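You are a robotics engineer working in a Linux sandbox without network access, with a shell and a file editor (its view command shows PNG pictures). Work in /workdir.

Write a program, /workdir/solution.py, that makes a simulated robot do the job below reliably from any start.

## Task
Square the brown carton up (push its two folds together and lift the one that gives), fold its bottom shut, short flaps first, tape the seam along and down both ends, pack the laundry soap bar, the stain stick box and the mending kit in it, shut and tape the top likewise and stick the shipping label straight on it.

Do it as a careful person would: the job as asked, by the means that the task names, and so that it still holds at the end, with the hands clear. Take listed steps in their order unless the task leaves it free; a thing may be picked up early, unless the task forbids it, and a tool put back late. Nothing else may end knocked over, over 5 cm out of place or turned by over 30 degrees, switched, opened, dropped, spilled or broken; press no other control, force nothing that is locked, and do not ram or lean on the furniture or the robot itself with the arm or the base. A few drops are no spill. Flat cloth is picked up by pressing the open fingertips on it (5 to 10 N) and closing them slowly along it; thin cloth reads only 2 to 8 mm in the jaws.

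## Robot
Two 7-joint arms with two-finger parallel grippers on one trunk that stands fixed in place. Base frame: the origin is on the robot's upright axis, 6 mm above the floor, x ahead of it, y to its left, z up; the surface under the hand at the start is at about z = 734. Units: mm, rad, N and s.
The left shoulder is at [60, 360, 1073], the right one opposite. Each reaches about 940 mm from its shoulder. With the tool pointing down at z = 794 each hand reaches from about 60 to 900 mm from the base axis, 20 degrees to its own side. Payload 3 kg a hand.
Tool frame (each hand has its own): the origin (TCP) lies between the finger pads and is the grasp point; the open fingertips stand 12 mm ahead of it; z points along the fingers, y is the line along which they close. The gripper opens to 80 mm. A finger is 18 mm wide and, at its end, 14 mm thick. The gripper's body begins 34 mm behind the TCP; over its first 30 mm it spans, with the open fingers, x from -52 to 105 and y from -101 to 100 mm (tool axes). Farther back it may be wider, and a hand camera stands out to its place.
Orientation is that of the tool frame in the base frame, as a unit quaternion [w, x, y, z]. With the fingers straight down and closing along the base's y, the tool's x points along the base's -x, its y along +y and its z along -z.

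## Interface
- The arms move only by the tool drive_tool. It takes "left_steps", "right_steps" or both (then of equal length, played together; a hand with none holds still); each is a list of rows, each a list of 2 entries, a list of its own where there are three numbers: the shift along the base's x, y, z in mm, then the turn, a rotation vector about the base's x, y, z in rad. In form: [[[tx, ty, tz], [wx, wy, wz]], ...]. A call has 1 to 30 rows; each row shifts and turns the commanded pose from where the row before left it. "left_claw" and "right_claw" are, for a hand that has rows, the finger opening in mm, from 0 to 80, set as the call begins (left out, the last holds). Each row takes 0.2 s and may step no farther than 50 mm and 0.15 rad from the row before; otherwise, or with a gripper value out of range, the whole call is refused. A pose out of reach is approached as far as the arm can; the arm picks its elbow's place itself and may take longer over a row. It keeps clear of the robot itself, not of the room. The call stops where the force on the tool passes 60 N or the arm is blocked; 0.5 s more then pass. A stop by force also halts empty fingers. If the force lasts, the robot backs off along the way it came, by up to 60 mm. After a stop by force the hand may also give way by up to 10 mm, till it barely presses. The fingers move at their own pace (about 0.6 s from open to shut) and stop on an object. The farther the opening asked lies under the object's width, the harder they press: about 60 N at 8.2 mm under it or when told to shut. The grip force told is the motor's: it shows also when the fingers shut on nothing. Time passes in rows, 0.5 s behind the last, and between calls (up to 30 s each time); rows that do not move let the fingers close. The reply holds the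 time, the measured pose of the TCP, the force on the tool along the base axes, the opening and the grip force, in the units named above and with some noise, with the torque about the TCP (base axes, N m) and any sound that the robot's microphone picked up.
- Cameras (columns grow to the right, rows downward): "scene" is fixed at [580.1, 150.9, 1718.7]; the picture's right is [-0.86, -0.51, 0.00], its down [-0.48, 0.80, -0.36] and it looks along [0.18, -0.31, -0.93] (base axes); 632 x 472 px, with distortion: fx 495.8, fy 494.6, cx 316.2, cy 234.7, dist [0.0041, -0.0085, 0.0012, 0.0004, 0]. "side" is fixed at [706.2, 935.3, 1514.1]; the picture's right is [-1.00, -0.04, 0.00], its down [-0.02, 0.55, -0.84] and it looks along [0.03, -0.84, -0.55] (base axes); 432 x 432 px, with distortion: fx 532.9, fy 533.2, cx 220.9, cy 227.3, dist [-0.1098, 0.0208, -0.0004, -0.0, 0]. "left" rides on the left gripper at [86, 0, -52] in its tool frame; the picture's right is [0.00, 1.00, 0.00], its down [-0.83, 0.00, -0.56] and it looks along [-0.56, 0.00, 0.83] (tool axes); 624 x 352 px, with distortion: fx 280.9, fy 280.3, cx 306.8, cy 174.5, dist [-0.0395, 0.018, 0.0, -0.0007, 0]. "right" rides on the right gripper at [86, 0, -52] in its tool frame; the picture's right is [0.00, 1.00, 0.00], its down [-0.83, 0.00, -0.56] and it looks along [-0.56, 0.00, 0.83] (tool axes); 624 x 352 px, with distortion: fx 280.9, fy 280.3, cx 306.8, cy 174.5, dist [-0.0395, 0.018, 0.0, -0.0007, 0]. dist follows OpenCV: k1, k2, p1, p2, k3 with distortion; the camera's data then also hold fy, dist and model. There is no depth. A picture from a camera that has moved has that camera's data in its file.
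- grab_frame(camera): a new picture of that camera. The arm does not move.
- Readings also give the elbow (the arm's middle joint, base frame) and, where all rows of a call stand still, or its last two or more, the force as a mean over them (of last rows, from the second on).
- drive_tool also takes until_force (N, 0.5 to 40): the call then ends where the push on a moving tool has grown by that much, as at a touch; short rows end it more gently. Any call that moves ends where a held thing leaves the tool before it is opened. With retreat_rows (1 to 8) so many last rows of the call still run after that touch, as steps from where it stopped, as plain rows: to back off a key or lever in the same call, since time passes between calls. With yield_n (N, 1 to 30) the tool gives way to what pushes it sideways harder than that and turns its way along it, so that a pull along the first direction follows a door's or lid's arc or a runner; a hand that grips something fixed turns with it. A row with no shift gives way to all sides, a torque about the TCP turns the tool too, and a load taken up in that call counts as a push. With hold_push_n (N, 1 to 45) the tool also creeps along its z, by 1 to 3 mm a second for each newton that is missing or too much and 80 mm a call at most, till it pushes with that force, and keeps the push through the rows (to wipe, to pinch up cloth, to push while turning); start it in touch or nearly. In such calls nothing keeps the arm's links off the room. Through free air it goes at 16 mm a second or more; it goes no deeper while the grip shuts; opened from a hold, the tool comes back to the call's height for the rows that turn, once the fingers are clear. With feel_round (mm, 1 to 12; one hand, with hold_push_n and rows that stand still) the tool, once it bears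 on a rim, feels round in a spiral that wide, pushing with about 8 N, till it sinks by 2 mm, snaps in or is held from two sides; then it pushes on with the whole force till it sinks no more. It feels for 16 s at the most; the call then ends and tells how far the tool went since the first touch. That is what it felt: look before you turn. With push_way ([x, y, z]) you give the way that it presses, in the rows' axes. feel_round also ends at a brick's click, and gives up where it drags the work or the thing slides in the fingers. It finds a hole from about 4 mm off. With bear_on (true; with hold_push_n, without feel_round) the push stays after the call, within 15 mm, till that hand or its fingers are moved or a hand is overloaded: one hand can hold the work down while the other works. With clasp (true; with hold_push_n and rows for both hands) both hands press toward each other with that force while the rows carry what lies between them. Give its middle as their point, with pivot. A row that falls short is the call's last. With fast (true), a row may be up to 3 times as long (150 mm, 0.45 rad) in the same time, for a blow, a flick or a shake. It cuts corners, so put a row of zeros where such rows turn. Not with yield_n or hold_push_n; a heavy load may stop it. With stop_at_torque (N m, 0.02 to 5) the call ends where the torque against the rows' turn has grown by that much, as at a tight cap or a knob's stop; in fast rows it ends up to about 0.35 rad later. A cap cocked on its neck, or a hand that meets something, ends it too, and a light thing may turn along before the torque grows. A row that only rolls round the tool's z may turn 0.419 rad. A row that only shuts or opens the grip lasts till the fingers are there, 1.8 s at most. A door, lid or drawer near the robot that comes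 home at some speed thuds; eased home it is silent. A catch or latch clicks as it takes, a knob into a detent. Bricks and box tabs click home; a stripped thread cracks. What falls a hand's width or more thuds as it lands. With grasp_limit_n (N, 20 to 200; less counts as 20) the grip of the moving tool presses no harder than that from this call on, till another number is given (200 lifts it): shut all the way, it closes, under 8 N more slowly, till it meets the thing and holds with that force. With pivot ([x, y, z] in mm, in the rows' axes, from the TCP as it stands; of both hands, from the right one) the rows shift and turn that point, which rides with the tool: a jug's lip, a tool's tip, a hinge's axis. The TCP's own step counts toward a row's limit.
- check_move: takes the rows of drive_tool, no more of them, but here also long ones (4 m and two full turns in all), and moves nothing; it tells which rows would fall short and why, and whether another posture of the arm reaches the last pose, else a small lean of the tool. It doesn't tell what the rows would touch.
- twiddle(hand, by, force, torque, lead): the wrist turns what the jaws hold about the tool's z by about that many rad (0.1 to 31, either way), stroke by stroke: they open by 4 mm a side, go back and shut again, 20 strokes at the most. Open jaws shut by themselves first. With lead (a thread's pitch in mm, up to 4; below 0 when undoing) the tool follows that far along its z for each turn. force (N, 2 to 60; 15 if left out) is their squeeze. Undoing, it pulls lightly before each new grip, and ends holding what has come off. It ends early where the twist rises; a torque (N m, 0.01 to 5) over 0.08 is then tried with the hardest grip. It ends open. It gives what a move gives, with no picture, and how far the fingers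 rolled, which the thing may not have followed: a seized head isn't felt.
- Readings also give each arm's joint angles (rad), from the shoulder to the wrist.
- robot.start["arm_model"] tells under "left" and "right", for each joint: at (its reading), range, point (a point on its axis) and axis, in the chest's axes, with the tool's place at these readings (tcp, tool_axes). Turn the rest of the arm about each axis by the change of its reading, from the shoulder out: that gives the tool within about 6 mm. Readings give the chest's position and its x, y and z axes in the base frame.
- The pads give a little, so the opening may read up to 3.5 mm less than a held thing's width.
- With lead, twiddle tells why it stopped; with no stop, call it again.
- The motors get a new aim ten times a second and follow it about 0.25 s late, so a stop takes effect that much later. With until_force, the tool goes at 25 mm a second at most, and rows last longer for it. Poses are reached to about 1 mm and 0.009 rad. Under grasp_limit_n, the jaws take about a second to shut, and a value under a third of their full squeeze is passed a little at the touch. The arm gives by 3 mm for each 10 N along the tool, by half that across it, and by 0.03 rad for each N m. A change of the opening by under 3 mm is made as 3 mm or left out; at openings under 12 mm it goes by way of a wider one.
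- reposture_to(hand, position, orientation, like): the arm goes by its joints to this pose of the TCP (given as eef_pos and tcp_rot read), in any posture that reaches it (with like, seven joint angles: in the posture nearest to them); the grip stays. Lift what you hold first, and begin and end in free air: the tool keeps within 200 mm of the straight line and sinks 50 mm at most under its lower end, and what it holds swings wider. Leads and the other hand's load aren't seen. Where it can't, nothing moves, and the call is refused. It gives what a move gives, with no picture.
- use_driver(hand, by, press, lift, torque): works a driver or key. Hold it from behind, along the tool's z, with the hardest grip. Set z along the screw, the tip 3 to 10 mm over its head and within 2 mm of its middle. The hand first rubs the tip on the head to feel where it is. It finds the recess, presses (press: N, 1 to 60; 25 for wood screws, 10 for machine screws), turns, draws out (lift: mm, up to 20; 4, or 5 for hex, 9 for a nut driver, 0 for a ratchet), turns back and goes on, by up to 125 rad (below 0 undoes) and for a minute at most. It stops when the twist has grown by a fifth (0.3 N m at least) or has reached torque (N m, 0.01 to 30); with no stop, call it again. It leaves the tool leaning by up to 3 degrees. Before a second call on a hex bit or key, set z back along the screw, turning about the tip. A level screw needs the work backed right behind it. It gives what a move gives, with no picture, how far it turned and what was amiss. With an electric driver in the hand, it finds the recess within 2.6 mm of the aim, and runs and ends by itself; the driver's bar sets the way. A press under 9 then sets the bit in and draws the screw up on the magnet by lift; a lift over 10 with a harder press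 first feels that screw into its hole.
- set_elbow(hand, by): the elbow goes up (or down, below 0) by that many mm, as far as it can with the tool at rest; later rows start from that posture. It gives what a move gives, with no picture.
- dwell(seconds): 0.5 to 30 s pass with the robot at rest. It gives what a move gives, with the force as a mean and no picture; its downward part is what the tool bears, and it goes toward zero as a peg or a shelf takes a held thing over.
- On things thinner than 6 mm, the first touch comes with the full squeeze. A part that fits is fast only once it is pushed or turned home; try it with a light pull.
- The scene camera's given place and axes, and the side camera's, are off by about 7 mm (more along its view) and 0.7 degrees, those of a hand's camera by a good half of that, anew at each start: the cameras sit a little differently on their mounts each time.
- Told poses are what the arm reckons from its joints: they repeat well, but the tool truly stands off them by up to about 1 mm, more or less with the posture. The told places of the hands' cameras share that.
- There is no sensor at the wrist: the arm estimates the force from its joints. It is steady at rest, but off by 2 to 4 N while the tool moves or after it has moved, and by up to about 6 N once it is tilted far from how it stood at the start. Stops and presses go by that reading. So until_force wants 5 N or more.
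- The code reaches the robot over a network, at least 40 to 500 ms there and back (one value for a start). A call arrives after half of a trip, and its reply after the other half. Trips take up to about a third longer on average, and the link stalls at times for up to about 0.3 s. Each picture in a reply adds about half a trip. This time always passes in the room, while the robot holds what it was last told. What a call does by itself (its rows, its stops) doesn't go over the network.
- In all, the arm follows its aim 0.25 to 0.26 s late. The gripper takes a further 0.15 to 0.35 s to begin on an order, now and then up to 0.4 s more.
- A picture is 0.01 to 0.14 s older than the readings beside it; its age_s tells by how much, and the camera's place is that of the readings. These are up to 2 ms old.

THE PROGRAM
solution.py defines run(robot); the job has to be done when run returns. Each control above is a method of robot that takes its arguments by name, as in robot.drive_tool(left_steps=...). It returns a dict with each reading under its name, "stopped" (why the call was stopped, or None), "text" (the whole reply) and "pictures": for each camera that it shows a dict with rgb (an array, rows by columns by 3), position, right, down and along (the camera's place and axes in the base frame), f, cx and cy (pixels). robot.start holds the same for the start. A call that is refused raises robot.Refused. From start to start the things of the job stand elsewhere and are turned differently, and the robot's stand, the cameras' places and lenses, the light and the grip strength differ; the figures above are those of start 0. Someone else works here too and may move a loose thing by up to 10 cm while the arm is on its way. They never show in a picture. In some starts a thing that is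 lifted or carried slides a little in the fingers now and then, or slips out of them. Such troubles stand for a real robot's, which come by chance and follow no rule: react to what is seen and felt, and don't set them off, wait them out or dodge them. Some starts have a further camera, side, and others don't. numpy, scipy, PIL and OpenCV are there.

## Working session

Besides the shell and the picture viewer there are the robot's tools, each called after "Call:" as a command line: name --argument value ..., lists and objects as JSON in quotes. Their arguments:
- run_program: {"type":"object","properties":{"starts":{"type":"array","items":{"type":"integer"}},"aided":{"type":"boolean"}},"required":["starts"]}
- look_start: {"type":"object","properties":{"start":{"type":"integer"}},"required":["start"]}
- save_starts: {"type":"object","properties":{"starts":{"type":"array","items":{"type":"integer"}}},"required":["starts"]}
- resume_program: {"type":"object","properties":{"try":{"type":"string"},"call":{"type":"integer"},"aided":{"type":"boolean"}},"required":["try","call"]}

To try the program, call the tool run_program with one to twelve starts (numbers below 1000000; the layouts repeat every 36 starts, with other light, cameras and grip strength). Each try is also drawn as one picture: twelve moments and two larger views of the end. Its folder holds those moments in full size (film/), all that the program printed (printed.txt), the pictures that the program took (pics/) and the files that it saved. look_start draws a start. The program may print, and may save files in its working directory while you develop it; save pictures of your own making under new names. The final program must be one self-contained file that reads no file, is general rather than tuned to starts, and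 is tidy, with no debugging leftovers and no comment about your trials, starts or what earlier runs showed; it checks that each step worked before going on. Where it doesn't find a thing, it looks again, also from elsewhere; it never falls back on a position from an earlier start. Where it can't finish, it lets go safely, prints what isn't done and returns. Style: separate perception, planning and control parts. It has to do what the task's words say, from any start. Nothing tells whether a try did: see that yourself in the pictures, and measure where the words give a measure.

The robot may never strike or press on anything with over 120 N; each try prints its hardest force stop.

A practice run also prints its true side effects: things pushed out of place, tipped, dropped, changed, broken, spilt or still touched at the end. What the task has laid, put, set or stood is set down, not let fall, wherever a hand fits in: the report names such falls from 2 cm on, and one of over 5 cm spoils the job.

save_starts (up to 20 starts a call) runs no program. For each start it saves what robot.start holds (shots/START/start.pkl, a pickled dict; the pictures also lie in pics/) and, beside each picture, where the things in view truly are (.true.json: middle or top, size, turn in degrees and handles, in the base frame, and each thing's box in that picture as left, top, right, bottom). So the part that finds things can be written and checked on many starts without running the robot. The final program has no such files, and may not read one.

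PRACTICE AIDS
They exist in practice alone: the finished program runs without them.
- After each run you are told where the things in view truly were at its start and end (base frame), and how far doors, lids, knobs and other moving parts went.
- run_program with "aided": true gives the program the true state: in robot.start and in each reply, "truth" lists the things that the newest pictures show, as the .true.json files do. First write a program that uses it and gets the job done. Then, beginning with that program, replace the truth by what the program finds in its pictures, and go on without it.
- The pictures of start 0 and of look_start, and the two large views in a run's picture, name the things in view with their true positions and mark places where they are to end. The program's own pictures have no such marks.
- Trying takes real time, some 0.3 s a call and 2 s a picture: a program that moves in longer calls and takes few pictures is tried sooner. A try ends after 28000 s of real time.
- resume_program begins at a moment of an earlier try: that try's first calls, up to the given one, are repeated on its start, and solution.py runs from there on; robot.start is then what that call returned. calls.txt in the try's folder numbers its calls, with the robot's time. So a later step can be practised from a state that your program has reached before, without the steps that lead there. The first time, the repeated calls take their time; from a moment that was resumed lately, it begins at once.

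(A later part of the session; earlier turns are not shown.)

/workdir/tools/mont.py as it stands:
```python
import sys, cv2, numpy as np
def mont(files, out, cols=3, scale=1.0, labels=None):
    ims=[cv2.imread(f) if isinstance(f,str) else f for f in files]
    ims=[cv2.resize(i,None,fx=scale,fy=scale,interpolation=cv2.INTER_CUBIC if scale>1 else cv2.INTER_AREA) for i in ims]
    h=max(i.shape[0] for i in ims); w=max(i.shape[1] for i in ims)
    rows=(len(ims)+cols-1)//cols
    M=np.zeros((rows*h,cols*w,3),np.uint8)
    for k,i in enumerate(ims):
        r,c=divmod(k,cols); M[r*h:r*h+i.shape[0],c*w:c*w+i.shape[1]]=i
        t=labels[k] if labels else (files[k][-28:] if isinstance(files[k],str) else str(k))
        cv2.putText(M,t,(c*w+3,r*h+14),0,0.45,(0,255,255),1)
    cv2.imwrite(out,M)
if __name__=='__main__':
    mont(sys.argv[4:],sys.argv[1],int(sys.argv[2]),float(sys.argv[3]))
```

View /workdir/v/a.png

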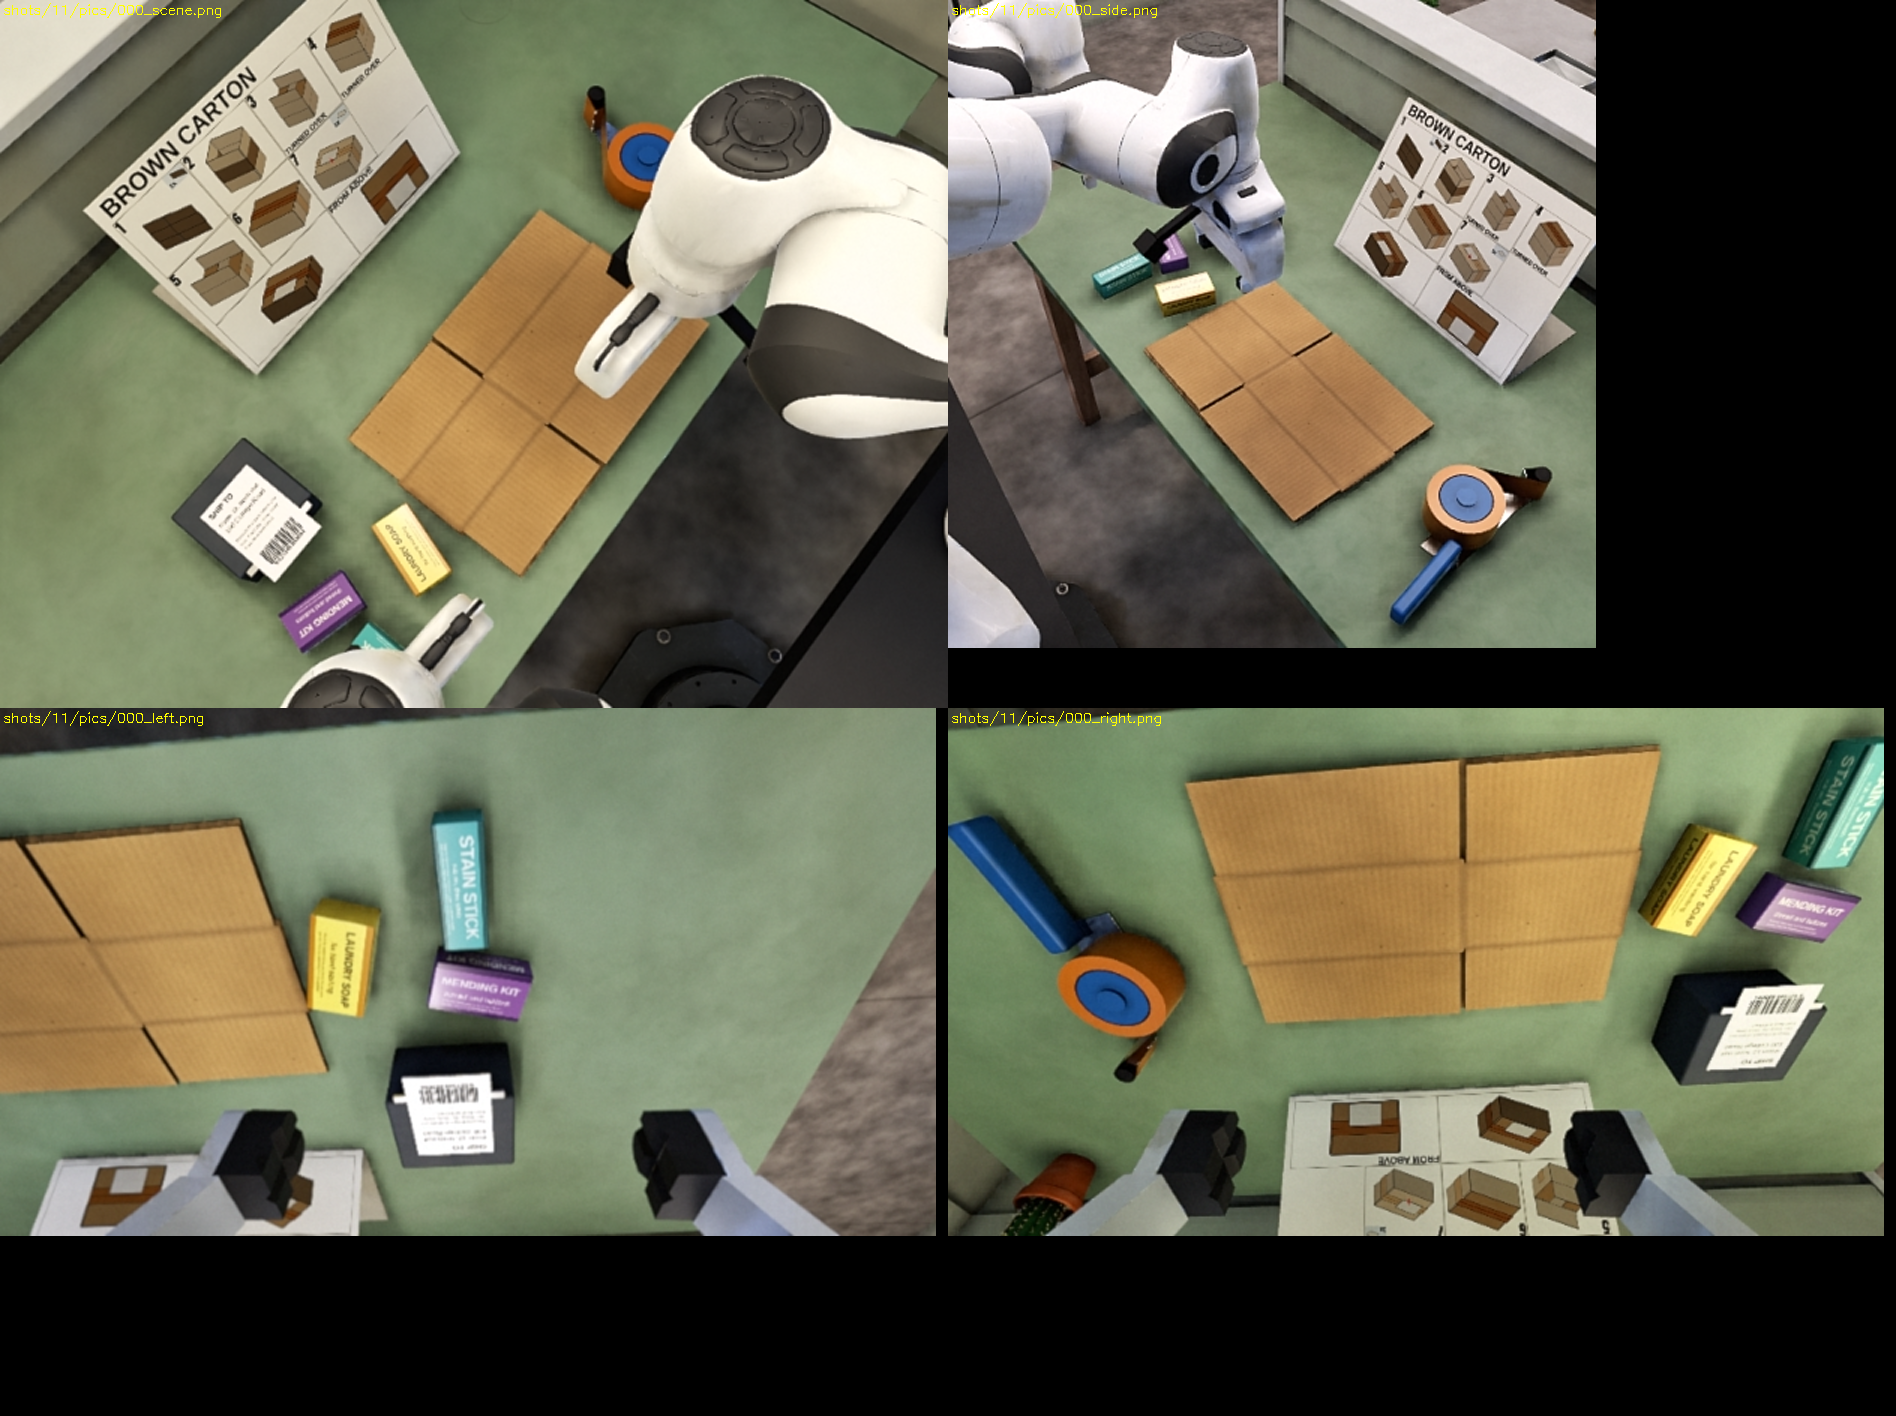

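```bash
cd /workdir; mkdir -p dev; cat > dev/lib0.py <<'E'
import numpy as np, cv2, json, pickle
from scipy.spatial.transform import Rotation as Rot
np.set_printoptions(precision=1, suppress=True, linewidth=160)
A=lambda *v: np.array(v,float)
X,Y,Z=np.eye(3)
def unit(v): v=np.asarray(v,float); return v/np.linalg.norm(v)
def rv(v): return Rot.from_rotvec(v).as_matrix()
def rz(a): return rv(Z*a)
def q2m(q): return Rot.from_quat([q[1],q[2],q[3],q[0]]).as_matrix()
def frame(z,x=None,y=None):
    z=unit(z)
    if x is not None:
        x=unit(x-z*np.dot(x,z)); y=np.cross(z,x)
    else:
        y=unit(y-z*np.dot(y,z)); x=np.cross(y,z)
    return np.c_[x,y,z]
DOWN=frame(-Z,x=-X)
rad=np.radians
class Bot:
    def __init__(s,robot):
        s.r=robot; s.last=robot.start; s.cmd={h:s.pose(h) for h in('left','right')}; s.n=0; s.T={}; s.upd(robot.start); s.calls=0
    def upd(s,rep):
        t=rep.get('truth')
        if t:
            if isinstance(t,dict): t=t.get('things',t)
            for x in t: s.T[x['name']]=x
    def pose(s,h): return np.array(s.last[h+'_eef_pos'],float),q2m(s.last[h+'_tcp_rot'])
    def F(s,h): return np.array(s.last[h+'_force'],float)
    def gap(s,h): return s.last[h+'_finger_gap']
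    def show(s,tag='',hs=('left','right')):
        print(f"[{s.calls}] {tag} t={s.last['time']:.1f}",*[f"| {h[0]} {s.pose(h)[0]} err {s.pose(h)[0]-s.cmd[h][0]} F {s.F(h)} g {s.gap(h):.1f}" for h in hs], s.last['stopped'] or '', [l for l in s.last['text'].split('\n') if 'sound' in l.lower()] or '')
    def pic(s,cam,name=None):
        rep=s.r.grab_frame(camera=cam); s.calls+=1; s.upd(rep); p=rep['pictures'][cam]
        if name:
            cv2.imwrite(f'{name}.png',p['rgb'][:,:,::-1]); d={k:v for k,v in p.items() if k!='rgb'}
            d['truth']=rep.get('truth'); d['poses']={h:s.pose(h) for h in('left','right')}
            pickle.dump(d,open(f'{name}.pkl','wb'))
        return p
    def path(s,left=None,right=None,step=40,turn=0.13,hold=0,tag='',**kw):
        """left/right: lists of (p,R) waypoints, of equal length"""
        W={h:w for h,w in(('left',left),('right',right)) if w is not None}
        n=len(next(iter(W.values())))
        rows={h:[] for h in W}; poses={h:[] for h in W}; cur=dict(s.cmd)
        for i in range(n):
            d={}
            for h in W:
                p,R=W[h][i]; p=cur[h][0] if p is None else np.asarray(p,float); R=cur[h][1] if R is None else R
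                d[h]=(p-cur[h][0],Rot.from_matrix(R@cur[h][1].T).as_rotvec())
            k=max(1,*[int(np.ceil(max(np.linalg.norm(a)/step,np.linalg.norm(b)/turn))) for a,b in d.values()])
            for h in W:
                for j in range(k):
                    rows[h].append([(d[h][0]/k).tolist(),(d[h][1]/k).tolist()])
                    cur[h]=(cur[h][0]+d[h][0]/k,rv(d[h][1]/k)@cur[h][1]); poses[h].append(cur[h])
        for h in W:
            rows[h]+=[[[0,0,0],[0,0,0]]]*hold; poses[h]+=[cur[h]]*hold
        N=len(next(iter(rows.values())))
        for a in range(0,N,30):
            rep=s.r.drive_tool(**{h+'_steps':rows[h][a:a+30] for h in W},**kw); s.calls+=1
            s.last=rep; s.upd(rep)
            for h in W: s.cmd[h]=poses[h][min(a+30,N)-1]
            if rep['stopped'] or 'hold_push_n' in kw or 'yield_n' in kw:
                if tag is not None: s.show(tag,list(W))
                for h in W: s.cmd[h]=s.pose(h)
                if rep['stopped']: return rep
        if tag is not None: s.show(tag,list(W))
        return rep
    def go(s,h,p=None,R=None,claw=None,**kw):
        if claw is not None: kw[h+'_claw']=claw
        return s.path(**{h:[(p,R)]},**kw)
    def rel(s,h,d,**kw): return s.go(h,s.cmd[h][0]+np.asarray(d,float),**kw)
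    def both(s,l,r,**kw): return s.path(left=[l],right=[r],**kw)
    def grip(s,h,w,**kw): return s.go(h,claw=w,hold=2,**kw)
    def repost(s,h,p,R,like=None):
        q=Rot.from_matrix(R).as_quat(); kw={} if like is None else {'like':[float(v) for v in like]}
        s.last=s.r.reposture_to(hand=h,position=[float(v) for v in p],orientation=[q[3],q[0],q[1],q[2]],**kw); s.calls+=1
        s.cmd[h]=s.pose(h); s.show('repost',[h])
CAMP=A(86,0,-52); CAMR=np.c_[A(0,1,0),unit(A(-.8275,0,-.5615)),unit(A(-.5615,0,.8275))]
def look_pose(target,direction,dist,right):
    a=unit(direction); r=unit(right-a*np.dot(right,a)); Rc=np.c_[r,np.cross(a,r),a]
    R=Rc@CAMR.T
    return target-a*dist-R@CAMP,R
def ray(c,uv):
    K=np.array([[c['f'],0,c['cx']],[0,c['fy'],c['cy']],[0,0,1.]])
    n=cv2.undistortPoints(np.asarray(uv,float).reshape(-1,1,2),K,np.asarray(c['dist'],float)).reshape(-1,2)
    return n[:,:1]*np.asarray(c['right'])+n[:,1:]*np.asarray(c['down'])+np.asarray(c['along'])
def onz(c,uv,z):
    d=ray(c,uv); o=np.asarray(c['position']); return o+d*((z-o[2])/d[:,2:])
def proj(c,P):
    K=np.array([[c['f'],0,c['cx']],[0,c['fy'],c['cy']],[0,0,1.]])
    Q=(np.asarray(P,float).reshape(-1,3)-c['position'])@np.c_[c['right'],c['down'],c['along']]
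    return cv2.projectPoints(Q,np.zeros(3),np.zeros(3),K,np.asarray(c['dist'],float))[0].reshape(-1,2)
E
cat > mk <<'E'
#!/bin/bash
cat /workdir/dev/lib0.py "$@" > /workdir/solution.py
E
chmod +x mk
cd dev; python3 - <<'E'
from lib0 import *
c=pickle.load(open('../shots/11/start.pkl','rb'))['pictures']['scene']
print(onz(c,np.array([[258,374],[461,155]])/1.5,744))
c=pickle.load(open('../shots/11/start.pkl','rb'))['pictures']['right']
print(onz(c,(np.array([[1112,995],[1124,1072],[975,835],[1060,930]])-[948,708])/1.5,794))
E
```

```text
[[ 860.8   94.3  744. ]
 [ 887.7 -318.6  744. ]]
[[ 692.2 -458.5  794. ]
 [ 810.8 -491.2  794. ]
 [ 523.7 -506.9  794. ]
 [ 613.9 -477.9  794. ]]
```

```bash
cd /workdir; cat > dev/e1.py <<'E'
def run(robot):
    b=Bot(robot)
    print(robot.start.get('truth'))
    print([m for m in dir(robot) if not m.startswith('_')])
    # board
    for i,(y,z,x) in enumerate([(-10,930,980),(-210,930,990),(-10,810,910),(-210,810,920)]):
        b.go('right',*look_pose(A(x,y,z),A(.75,0,-.66),190,Y)); b.pic('right',f'board{i}')
    print(b.last['text'], list(b.last), list(b.last['pictures']))
    b.go('right',A(650,-400,1000),DOWN)
    b.go('right',*look_pose(A(690,-480,790),-Z,300,Y)); b.pic('right','gun0')
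    b.go('right',*look_pose(A(790,-480,790),-Z,150,Y)); b.pic('right','gun1')
    b.go('right',*look_pose(A(800,-485,775),A(.3,-.6,-.7),170,A(1,.5,0))); b.pic('right','gun2')
    b.go('right',A(750,-480,950),DOWN)
    b.go('right',*look_pose(A(800,-485,775),A(.1,.7,-.6),170,A(-1,.1,0))); b.pic('right','gun3')
    b.go('right',*look_pose(A(660,-485,775),A(.1,.7,-.6),220,A(-1,.1,0))); b.pic('right','gun4')
    b.go('right',A(750,-480,950),None)
    b.go('right',*look_pose(A(800,-485,775),A(-.45,.3,-.8),170,A(-.5,-1,0))); b.pic('right','gun5')
    b.go('left',*look_pose(A(700,220,815),A(.6,0,-.7),170,Y)); b.pic('left','lab0')
    b.go('left',*look_pose(A(680,220,815),A(.3,-.6,-.5),170,A(1,.5,0))); b.pic('left','lab1')
    b.pic('side','side')
E
./mk dev/e1.py
```

```text
(no output)
```

Call:
run_program --starts '[11]' --aided true

```text
start 11: the program ran to its end; ended at 35 s after 28 calls; force stops 0; side effects: none; picture: runs/003_start11/film.png
truly, at the start (base frame, mm): brown carton middle [604.0, -43.0, 746.0], turned -86.0 degrees; laundry soap bar middle [576.0, 127.0, 761.0], turned -13.0 degrees; brown carton inside top [559.0, -46.0, 833.0], turned -86.0 degrees; stain stick box middle [504.0, 231.0, 762.0], turned 4.0 degrees; mending kit middle [605.0, 246.0, 758.0], turned 79.0 degrees; shipping label middle [716.0, 220.0, 819.0], turned -86.0 degrees; brown carton back bottom flap middle [522.0, -219.0, 756.0], turned to 0.0 degrees (shut 90.0, open 0.0); brown carton back wall middle [616.0, -213.0, 756.0], turned to 178.0 degrees (shut 90.0, open 0.0); brown carton front bottom flap middle [510.0, -50.0, 746.0], turned to 0.0 degrees (shut 90.0, open 0.0); brown carton right bottom flap middle [528.0, -254.0, 749.0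], turned to -0.0 degrees (shut 90.0, open 0.0); brown carton left bottom flap middle [512.0, -14.0, 753.0], turned to 0.0 degrees (shut 90.0, open 0.0); label feeder middle [742.0, 222.0, 782.0], turned -86.0 degrees; brown carton right wall middle [618.0, -248.0, 749.0], turned to 2.0 degrees (shut 90.0, open 0.0); brown carton left wall middle [601.0, -8.0, 753.0], turned to 2.0 degrees (shut 90.0, open 0.0); brown carton back top flap middle [709.0, -206.0, 756.0], turned to 0.0 degrees (shut 90.0, open 0.0); brown carton right top flap middle [708.0, -241.0, 749.0], turned to -0.0 degrees (shut 90.0, open 0.0)
truly, at the end (base frame, mm): brown carton middle [604.0, -43.0, 746.0], turned -86.0 degrees; laundry soap bar middle [576.0, 127.0, 761.0], turned -13.0 degrees; brown carton inside top [559.0, -46.0, 833.0], turned -86.0 degrees; stain stick box middle [504.0, 231.0, 762.0], turned 4.0 degrees; mending kit middle [605.0, 246.0, 758.0], turned 79.0 degrees; shipping label middle [716.0, 220.0, 819.0], turned -86.0 degrees; blue tape gun middle [658.0, -476.0, 773.0], turned 14.0 degrees; label feeder middle [742.0, 222.0, 782.0], turned -86.0 degrees; brown carton left top flap middle [691.0, -2.0, 753.0], turned to 0.0 degrees (shut 90.0, open 0.0); brown carton left wall middle [601.0, -8.0, 753.0], turned to 2.0 degrees (shut 90.0, open 0.0); brown carton right wall middle [618.0, -248.0, 749.0], turned to 2.0 degrees (shut 90.0, open 0.0); brown carton right top flap middle [708.0, -241.0, 749.0], turned to -0.0 degrees (shut 90.0, open 0.0); brown carton front top flap middle [697.0, -37.0, 746.0], turned to 0.0 degrees (shut 90.0, open 0.0); brown carton left bottom flap middle [512.0, -14.0, 753.0], turned to 0.0 degrees (shut 90.0, open 0.0); brown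 carton right bottom flap middle [528.0, -254.0, 749.0], turned to -0.0 degrees (shut 90.0, open 0.0); brown carton back wall middle [616.0, -213.0, 756.0], turned to 178.0 degrees (shut 90.0, open 0.0)
truly, parts that move: brown carton back bottom flap turns from 90 (shut) to 0 (open) degrees: 0 at the start, 0 to 0 on the way, 0 at the end; brown carton back wall turns from 90 (shut) to 0 (open) degrees: 178 at the start, 178 to 178 on the way, 178 at the end; brown carton front bottom flap turns from 90 (shut) to 0 (open) degrees: 0 at the start, 0 to 0 on the way, 0 at the end; brown carton right bottom flap turns from 90 (shut) to 0 (open) degrees: -0 at the start, -0 to -0 on the way, -0 at the end; brown carton left bottom flap turns from 90 (shut) to 0 (open) degrees: 0 at the start, 0 to 0 on the way, 0 at the end; brown carton right wall turns from 90 (shut) to 0 (open) degrees: 2 at the start, 2 to 2 on the way, 2 at the end; brown carton left wall turns from 90 (shut) to 0 (open) degrees: 2 at the start, 2 to 2 on the way, 2 at the end; brown carton back top flap turns from 90 (shut) to 0 (open) degrees: 0 at the start, 0 to 0 on the way, 0 at the end
F [ 0.9  1.1 -0.1] g 80.2  
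[3]  t=4.8 | r [ 831.5 -246.1 1043.4] err [-112.1  -36.1   16.7] F [ 0.1 -0.8  0.9] g 80.2  
[5]  t=6.9 | r [752.5 -47.3 924.3] err [-111.1  -37.3   17.6] F [ 0.1 -1.2  0.6] g 80.2  
[7]  t=8.9 | r [ 762.3 -245.6  924. ] err [-111.3  -35.6   17.3] F [0.6 0.3 1.2] g 80.2  
time: 8.9
left_eef_pos: [465.6, 231.9, 1018.8]
left_tcp_rot: [0.0, 0.0, 1.0, 0.0]
left_force: [2.4, -2.3, 0.6]
left_moment: [0.38, 0.23, 0.05]
left_finger_gap: 80.2
left_grasp_force: 0.0
left_joint angles: [0.161, -0.305, 0.143, 2.541, 0.054, 0.904, 0.264]
left_elbow: [41.0, 351.0, 1398.8]
right_eef_pos: [762.3, -245.6, 924.0]
right_tcp_rot: [0.093, 0.0, 0.996, 0.003]
right_force: [0.6, 0.3, 1.2]
right_moment: [0.01, -0.17, -0.02]
right_finger_gap: 80.2
right_grasp_force: 0.1
right_joint angles: [0.152, 0.569, 0.014, 1.7, -0.051, 0.688, 0.201]
right_elbow: [297.1, -323.1, 1294.9]
right joints allow a turn about the tool's z of: [2.443, -4.363]
chest position: [0.0, -0.0, 1073.0]
chest axes: [[1.0, -0.0001, 0.0], [0.0001, 1.0, -0.0002], [0.0, 0.0002, 1.0]] ['stopped', 'text', 'time', 'left_eef_pos', 'left_tcp_rot', 'left_force', 'left_moment', 'left_finger_gap', 'left_grasp_force', 'left_joint angles', 'left_elbow', 'right_eef_pos', 'right_tcp_rot', 'right_force', 'right_moment', 'right_finger_gap', 'right_grasp_force', 'right_joint angles', 'right_elbow', "right joints allow a turn about the tool's z of", 'chest position', 'chest axes', 'truth', 'pictures'] []
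[9]  t=11.3 | r [ 538.1 -435.5 1017.2] err [-111.9  -35.5   17.2] F [ 0.7  0.1 -0.9] g 80.2  
[10]  t=13.1 | r [ 620.7 -515.9 1016.1] err [-111.3  -35.9   17.4] F [ 0.7  0.7 -0.3] g 80.2  
[12]  t=15.0 | r [ 706.4 -515.3  885.6] err [-125.6  -35.3   36.9] F [0.1 0.4 0.8] g 80.2  
[14]  t=18.2 | r [ 663.5 -499.   898. ] err [-125.7  -35.6   37.2] F [ 0.7 -0.8 -1. ] g 80.2  
[16]  t=20.8 | r [ 623.9 -515.6  987.3] err [-126.1  -35.6   37.3] F [ 0.9 -0.6 -0.2] g 80.2  
[17]  t=23.8 | r [ 668.4 -551.9  894.7] err [-125.8  -34.5   36.8] F [ 0.8 -0.7  0.6] g 80.2  
[19]  t=25.4 | r [ 522.5 -589.9  926.7] err [-126.3  -34.8   36.5] F [ 1.  -0.6  1.9] g 80.2  
[21]  t=27.1 | r [ 624.4 -514.   986.5] err [-125.6  -34.    36.5] F [ 0.7 -0.1 -0.2] g 80.2  
[22]  t=29.7 | r [ 678.6 -528.7  901.2] err [-126.9  -34.8   37.6] F [0.6 0.  1.6] g 80.2  
[24]  t=31.9 | l [680.3 219.6 902.7] err [-0.4 -0.4  0.6] F [ 2.4 -0.4  2.3] g 80.2  
[26]  t=34.6 | l [662.3 254.2 895.6] err [-0.7  0.2 -0.1] F [ 0.1  0.7 -0.3] g 80.2
```

```bash
cd /workdir; ls runs/003_start11 runs/003_start11/*/ | head -80; grep -v "^\[{" runs/003_start11/printed.txt | head -5 | cut -c1-400; head -5 runs/003_start11/calls.txt | cut -c1-300; cd runs/003_start11; python3 ../../tools/mont.py ../../v/a.png 2 1 board?.png gun[0-5].png; python3 -c "
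import pickle
for t in pickle.load(open('gun0.pkl','rb'))['truth']:
    if 'carton' not in t['name']: print(t)"
```

```text
runs/003_start11:
board0.pkl
board0.png
board1.pkl
board1.png
board2.pkl
board2.png
board3.pkl
board3.png
calls.txt
film
film.png
gun0.pkl
gun0.png
gun1.pkl
gun1.png
gun2.pkl
gun2.png
gun3.pkl
gun3.png
gun4.pkl
gun4.png
gun5.pkl
gun5.png
lab0.pkl
lab0.png
lab1.pkl
lab1.png
pics
printed.txt
side.pkl
side.png
solution.py

runs/003_start11/film/:
00_0s.png
01_7s.png
02_7s.png
03_13s.png
04_18s.png
05_18s.png
06_24s.png
07_24s.png
08_30s.png
09_35s.png
10_35s.png
11_35s.png

runs/003_start11/pics/:
000_left.json
000_left.png
000_right.json
000_right.png
000_scene.json
000_scene.png
000_side.json
000_side.png
002_right.json
002_right.png
004_right.json
004_right.png
007_right.json
007_right.png
009_right.json
009_right.png
013_right.json
013_right.png
015_right.json
015_right.png
018_right.json
018_right.png
022_right.json
022_right.png
024_right.json
024_right.png
028_right.json
028_right.png
030_left.json
030_left.png
032_left.json
['Refused', 'start']
[1]  t=2.6 | r [ 821.5  -46.7 1044.7] err [-112.1  -36.7   18. ] F [ 0.9  1.1 -0.1] g 80.2  
[3]  t=4.8 | r [ 831.5 -246.1 1043.4] err [-112.1  -36.1   16.7] F [ 0.1 -0.8  0.9] g 80.2  
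[5]  t=6.9 | r [752.5 -47.3 924.3] err [-111.1  -37.3   17.6] F [ 0.1 -1.2  0.6] g 80.2  
[7]  t=8.9 | r [ 762.3 -245.6  924. ] err [-111.3  -35.6   17.3] F [0.6 0.3 1.2] g 80.2  
1 2.6 s drive_tool
2 2.7 s grab_frame
3 4.8 s drive_tool
4 4.9 s grab_frame
5 6.9 s drive_tool
{'name': 'laundry soap bar', 'centre': [576.0, 127.0, 761.0], 'size': [95.0, 50.0, 34.0], 'yaw': -13.0, 'tilt': 0, 'foot_top_z': [744.0, 778.0]}
{'name': 'stain stick box', 'centre': [504.0, 231.0, 762.0], 'size': [100.0, 36.0, 36.0], 'yaw': 4.0, 'tilt': 0, 'foot_top_z': [744.0, 780.0]}
{'name': 'mending kit', 'centre': [605.0, 246.0, 758.0], 'size': [85.0, 52.0, 28.0], 'yaw': 79.0, 'tilt': 0, 'foot_top_z': [744.0, 772.0]}
{'name': 'shipping label', 'centre': [716.0, 220.0, 819.0], 'size': [76.0, 114.0, 0.0], 'yaw': -86.0, 'tilt': 0, 'foot_top_z': [819.0, 820.0]}
{'name': 'blue tape gun', 'centre': [658.0, -476.0, 773.0], 'size': [307.0, 125.0, 58.0], 'yaw': 14.0, 'tilt': 0, 'foot_top_z': [744.0, 802.0], 'handles': [[572.0, -516.0, 773.0]]}
{'name': 'label feeder', 'centre': [742.0, 222.0, 782.0], 'size': [120.0, 118.0, 75.0], 'yaw': -86.0, 'tilt': 0, 'foot_top_z': [744.0, 819.0]}
```

View /workdir/v/a.png

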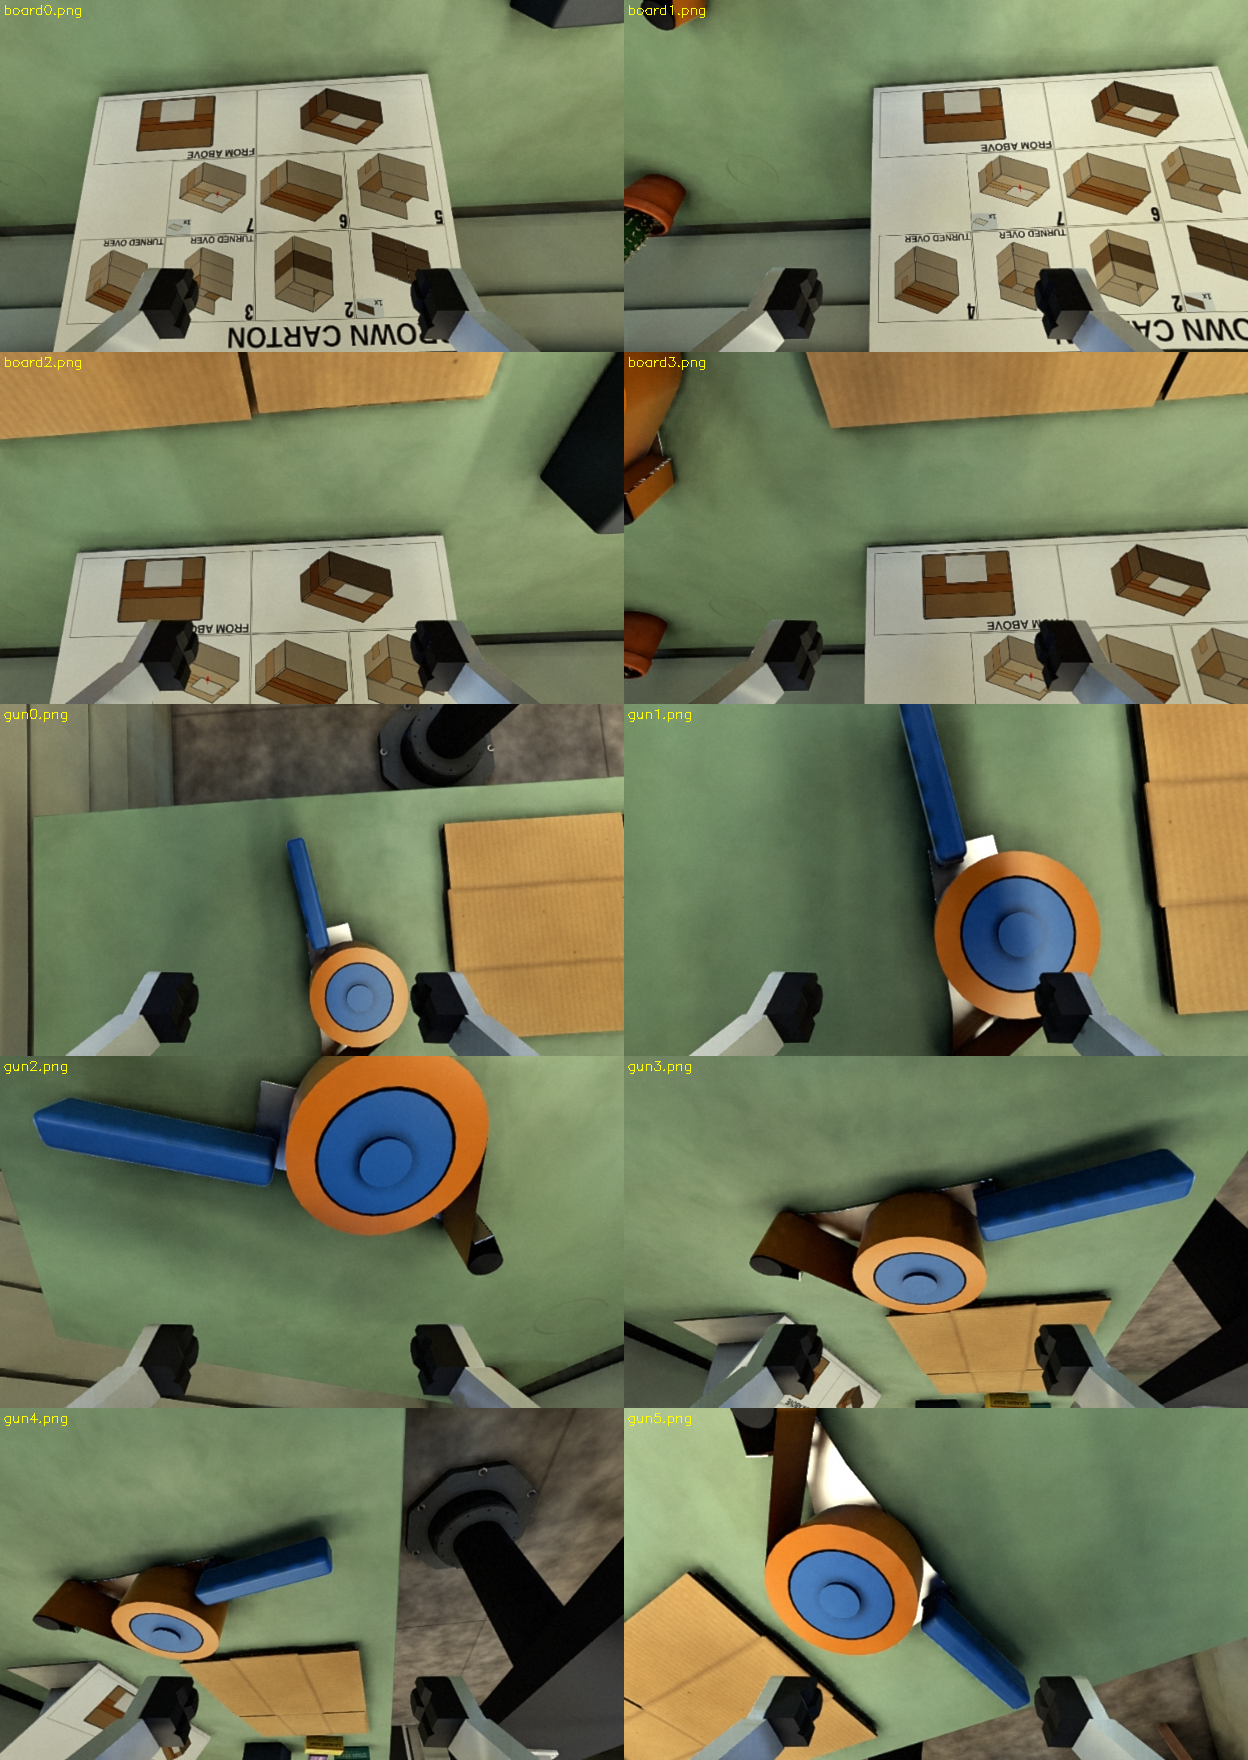

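```bash
cd /workdir; python3 - <<'E'
s=open('dev/lib0.py').read()
s=s.replace("""                if rep['stopped']: return rep
""","""                if rep['stopped']: return rep
            extra=[l for l in rep['text'].split('\\n') if not l.startswith(('left','right','time','chest'))]
            if extra: print('   NOTE',extra)
            for h in W:
                if np.linalg.norm(s.pose(h)[0]-s.cmd[h][0])>6+0.35*np.linalg.norm(s.F(h)):
                    print('   SHORT',h,s.pose(h)[0]-s.cmd[h][0]); s.cmd[h]=s.pose(h)
""")
open('dev/lib0.py','w').write(s)
E
cat > dev/e1.py <<'E'
def run(robot):
    b=Bot(robot)
    for i,(y,z,x) in enumerate([(-30,900,965),(-190,900,975),(-200,790,905)]):
        b.go('right',*look_pose(A(x,y,z),A(.85,0,-.5),190,Y)); b.pic('right',f'board{i}')
    b.go('right',A(650,-400,1000),DOWN)
    b.go('right',*look_pose(A(690,-480,790),-Z,300,Y)); b.pic('right','gun0')
    b.go('right',*look_pose(A(780,-480,790),-Z,150,Y)); b.pic('right','gun1')
    b.go('right',*look_pose(A(800,-485,775),A(.3,-.6,-.6),150,A(1,.5,0))); b.pic('right','gun2')
    b.go('right',*look_pose(A(800,-485,775),A(.2,-.8,-.35),150,A(1,.25,0))); b.pic('right','gun3')
    b.go('right',A(750,-480,950),DOWN)
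    b.go('right',*look_pose(A(800,-485,775),A(.2,.7,-.6),150,A(-1,.3,0))); b.pic('right','gun4')
    b.go('left',*look_pose(A(700,220,815),A(.6,0,-.7),170,Y)); b.pic('left','lab0')
    b.go('left',*look_pose(A(680,220,815),A(.3,-.6,-.3),170,A(1,.5,0))); b.pic('left','lab1')
    b.go('right',A(550,-150,1000),DOWN)
    b.go('left',*look_pose(A(550,-150,1030),A(0.0,-1,-.1),280,A(1,0,0))); b.pic('left','hand0')
    b.go('right',A(550,-150,1000),rz(rad(90))@DOWN); b.pic('left','hand1')
    b.grip('right',0); b.pic('left','hand2')
E
./mk dev/e1.py
```

```text
(no output)
```

Call:
run_program --starts '[11]' --aided true

```text
start 11: the program ran to its end; ended at 39 s after 29 calls; force stops 0; side effects: none; picture: runs/004_start11/film.png
truly, at the start (base frame, mm): brown carton middle [604.0, -43.0, 746.0], turned -86.0 degrees; laundry soap bar middle [576.0, 127.0, 761.0], turned -13.0 degrees; brown carton inside top [559.0, -46.0, 833.0], turned -86.0 degrees; stain stick box middle [504.0, 231.0, 762.0], turned 4.0 degrees; mending kit middle [605.0, 246.0, 758.0], turned 79.0 degrees; shipping label middle [716.0, 220.0, 819.0], turned -86.0 degrees; brown carton back bottom flap middle [522.0, -219.0, 756.0], turned to 0.0 degrees (shut 90.0, open 0.0); brown carton back wall middle [616.0, -213.0, 756.0], turned to 178.0 degrees (shut 90.0, open 0.0); brown carton front bottom flap middle [510.0, -50.0, 746.0], turned to 0.0 degrees (shut 90.0, open 0.0); brown carton right bottom flap middle [528.0, -254.0, 749.0], turned to -0.0 degrees (shut 90.0, open 0.0); brown carton left bottom flap middle [512.0, -14.0, 753.0], turned to 0.0 degrees (shut 90.0, open 0.0); label feeder middle [742.0, 222.0, 782.0], turned -86.0 degrees; brown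 carton right wall middle [618.0, -248.0, 749.0], turned to 2.0 degrees (shut 90.0, open 0.0); brown carton left wall middle [601.0, -8.0, 753.0], turned to 2.0 degrees (shut 90.0, open 0.0); brown carton back top flap middle [709.0, -206.0, 756.0], turned to 0.0 degrees (shut 90.0, open 0.0); brown carton right top flap middle [708.0, -241.0, 749.0], turned to -0.0 degrees (shut 90.0, open 0.0)
truly, at the end (base frame, mm): laundry soap bar middle [576.0, 127.0, 761.0], turned -13.0 degrees; brown carton inside top [559.0, -46.0, 833.0], turned -86.0 degrees; stain stick box middle [504.0, 231.0, 762.0], turned 4.0 degrees; mending kit middle [605.0, 246.0, 758.0], turned 79.0 degrees; shipping label middle [716.0, 220.0, 819.0], turned -86.0 degrees; brown carton back bottom flap middle [522.0, -219.0, 756.0], turned to 0.0 degrees (shut 90.0, open 0.0); brown carton back wall middle [616.0, -213.0, 756.0], turned to 178.0 degrees (shut 90.0, open 0.0); brown carton right bottom flap middle [528.0, -254.0, 749.0], turned to -0.0 degrees (shut 90.0, open 0.0); brown carton front bottom flap middle [510.0, -50.0, 746.0], turned to 0.0 degrees (shut 90.0, open 0.0); brown carton right wall middle [618.0, -248.0, 749.0], turned to 2.0 degrees (shut 90.0, open 0.0); brown carton left bottom flap middle [512.0, -14.0, 753.0], turned to 0.0 degrees (shut 90.0, open 0.0); brown carton left wall middle [601.0, -8.0, 753.0], turned to 2.0 degrees (shut 90.0, open 0.0); brown carton back top flap middle [709.0, -206.0, 756.0], turned to 0.0 degrees (shut 90.0, open 0.0); brown carton right top flap middle [708.0, -241.0, 749.0], turned to -0.0 degrees (shut 90.0, open 0.0); brown carton front top flap middle [697.0, -37.0, 746.0], turned to 0.0 degrees (shut 90.0, open 0.0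); brown carton left top flap middle [691.0, -2.0, 753.0], turned to 0.0 degrees (shut 90.0, open 0.0)
truly, parts that move: brown carton back bottom flap turns from 90 (shut) to 0 (open) degrees: 0 at the start, 0 to 0 on the way, 0 at the end; brown carton back wall turns from 90 (shut) to 0 (open) degrees: 178 at the start, 178 to 178 on the way, 178 at the end; brown carton front bottom flap turns from 90 (shut) to 0 (open) degrees: 0 at the start, 0 to 0 on the way, 0 at the end; brown carton right bottom flap turns from 90 (shut) to 0 (open) degrees: -0 at the start, -0 to -0 on the way, -0 at the end; brown carton left bottom flap turns from 90 (shut) to 0 (open) degrees: 0 at the start, 0 to 0 on the way, 0 at the end; brown carton right wall turns from 90 (shut) to 0 (open) degrees: 2 at the start, 2 to 2 on the way, 2 at the end; brown carton left wall turns from 90 (shut) to 0 (open) degrees: 2 at the start, 2 to 2 on the way, 2 at the end; brown carton back top flap turns from 90 (shut) to 0 (open) degrees: 0 at the start, 0 to 0 on the way, 0 at the end
   SHORT right [-29.   -8.3   6.3]
[1]  t=3.3 | r [872.2 -38.3 992.5] err [0. 0. 0.] F [ 1.2 -0.9  0.7] g 80.2  
[3]  t=5.0 | r [ 911.3 -189.4  986.8] err [0.1 0.6 0.6] F [0.7 0.2 1.1] g 80.2  
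[5]  t=6.6 | r [ 841.4 -199.4  876.6] err [0.2 0.6 0.4] F [ 0.8 -1.6  0.5] g 80.2  
[7]  t=9.0 | r [ 650.4 -399.6 1000.3] err [0.4 0.4 0.3] F [ 1.  -0.1  0.4] g 80.2  
   SHORT right [-7.9  7.5  0.4]
[8]  t=11.0 | r [ 724.1 -472.5  999.1] err [0. 0. 0.] F [-0.5  0.7  0.2] g 80.2  
   SHORT right [-97.6   7.1 146.1]
[10]  t=12.0 | r [ 724.4 -472.9  994.8] err [0. 0. 0.] F [0.3 0.  1.1] g 80.2  
[12]  t=15.2 | r [ 793.  -470.   845.5] err [0.  0.9 0.1] F [ 0.8 -0.4  0.2] g 80.2  
[14]  t=16.8 | r [ 791.5 -448.6  837.3] err [ 0.6 -0.1  0.7] F [-0.8  0.2 -0.4] g 80.2  
[16]  t=19.8 | r [ 750.4 -479.7  950. ] err [ 0.4  0.3 -0. ] F [ 0.9 -0.3 -0.5] g 80.2  
[17]  t=22.6 | r [ 795.6 -502.9  844.5] err [ 0.4  0.1 -0.2] F [ 0.2 -0.5  0.8] g 80.2  
[19]  t=24.8 | l [680.3 219.6 901.5] err [-0.4 -0.4 -0.6] F [-0.2 -0.7  1.1] g 80.2  
[21]  t=27.8 | l [655.1 269.8 884.8] err [-0.4  0.9 -0.6] F [-0.1  0.7  1. ] g 80.2  
[23]  t=31.0 | r [ 550.9 -150.4  998.9] err [ 0.9 -0.4 -1.1] F [-0.3 -0.9 -0.1] g 80.2  
[24]  t=33.4 | l [ 550.7   34.7 1090.2] err [ 0.7  1.1 -0.3] F [ 1.6 -0.2 -1.4] g 80.2  
[26]  t=36.8 | r [ 550.9 -150.4  999. ] err [ 0.9 -0.4 -1. ] F [-0.3 -0.9  0.2] g 80.2  
[28]  t=39.2 | r [ 550.8 -150.2  999. ] err [ 0.8 -0.2 -1. ] F [-0.3 -1.   0. ] g 0.0
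```

```bash
cd /workdir/runs/004_start11; grep NOTE printed.txt; python3 - <<'E'
import sys; sys.path.insert(0,'/workdir/tools')
from mont import *
f=[cv2.imread(f'board{i}.png')[::-1,::-1] for i in range(3)]+[cv2.imread(n+'.png') for n in 'gun0 gun2 gun3 gun4 lab0 lab1 hand0 hand1 hand2'.split()]
mont(f,'/workdir/v/a.png',3)
E
```

```text
(no output)
```

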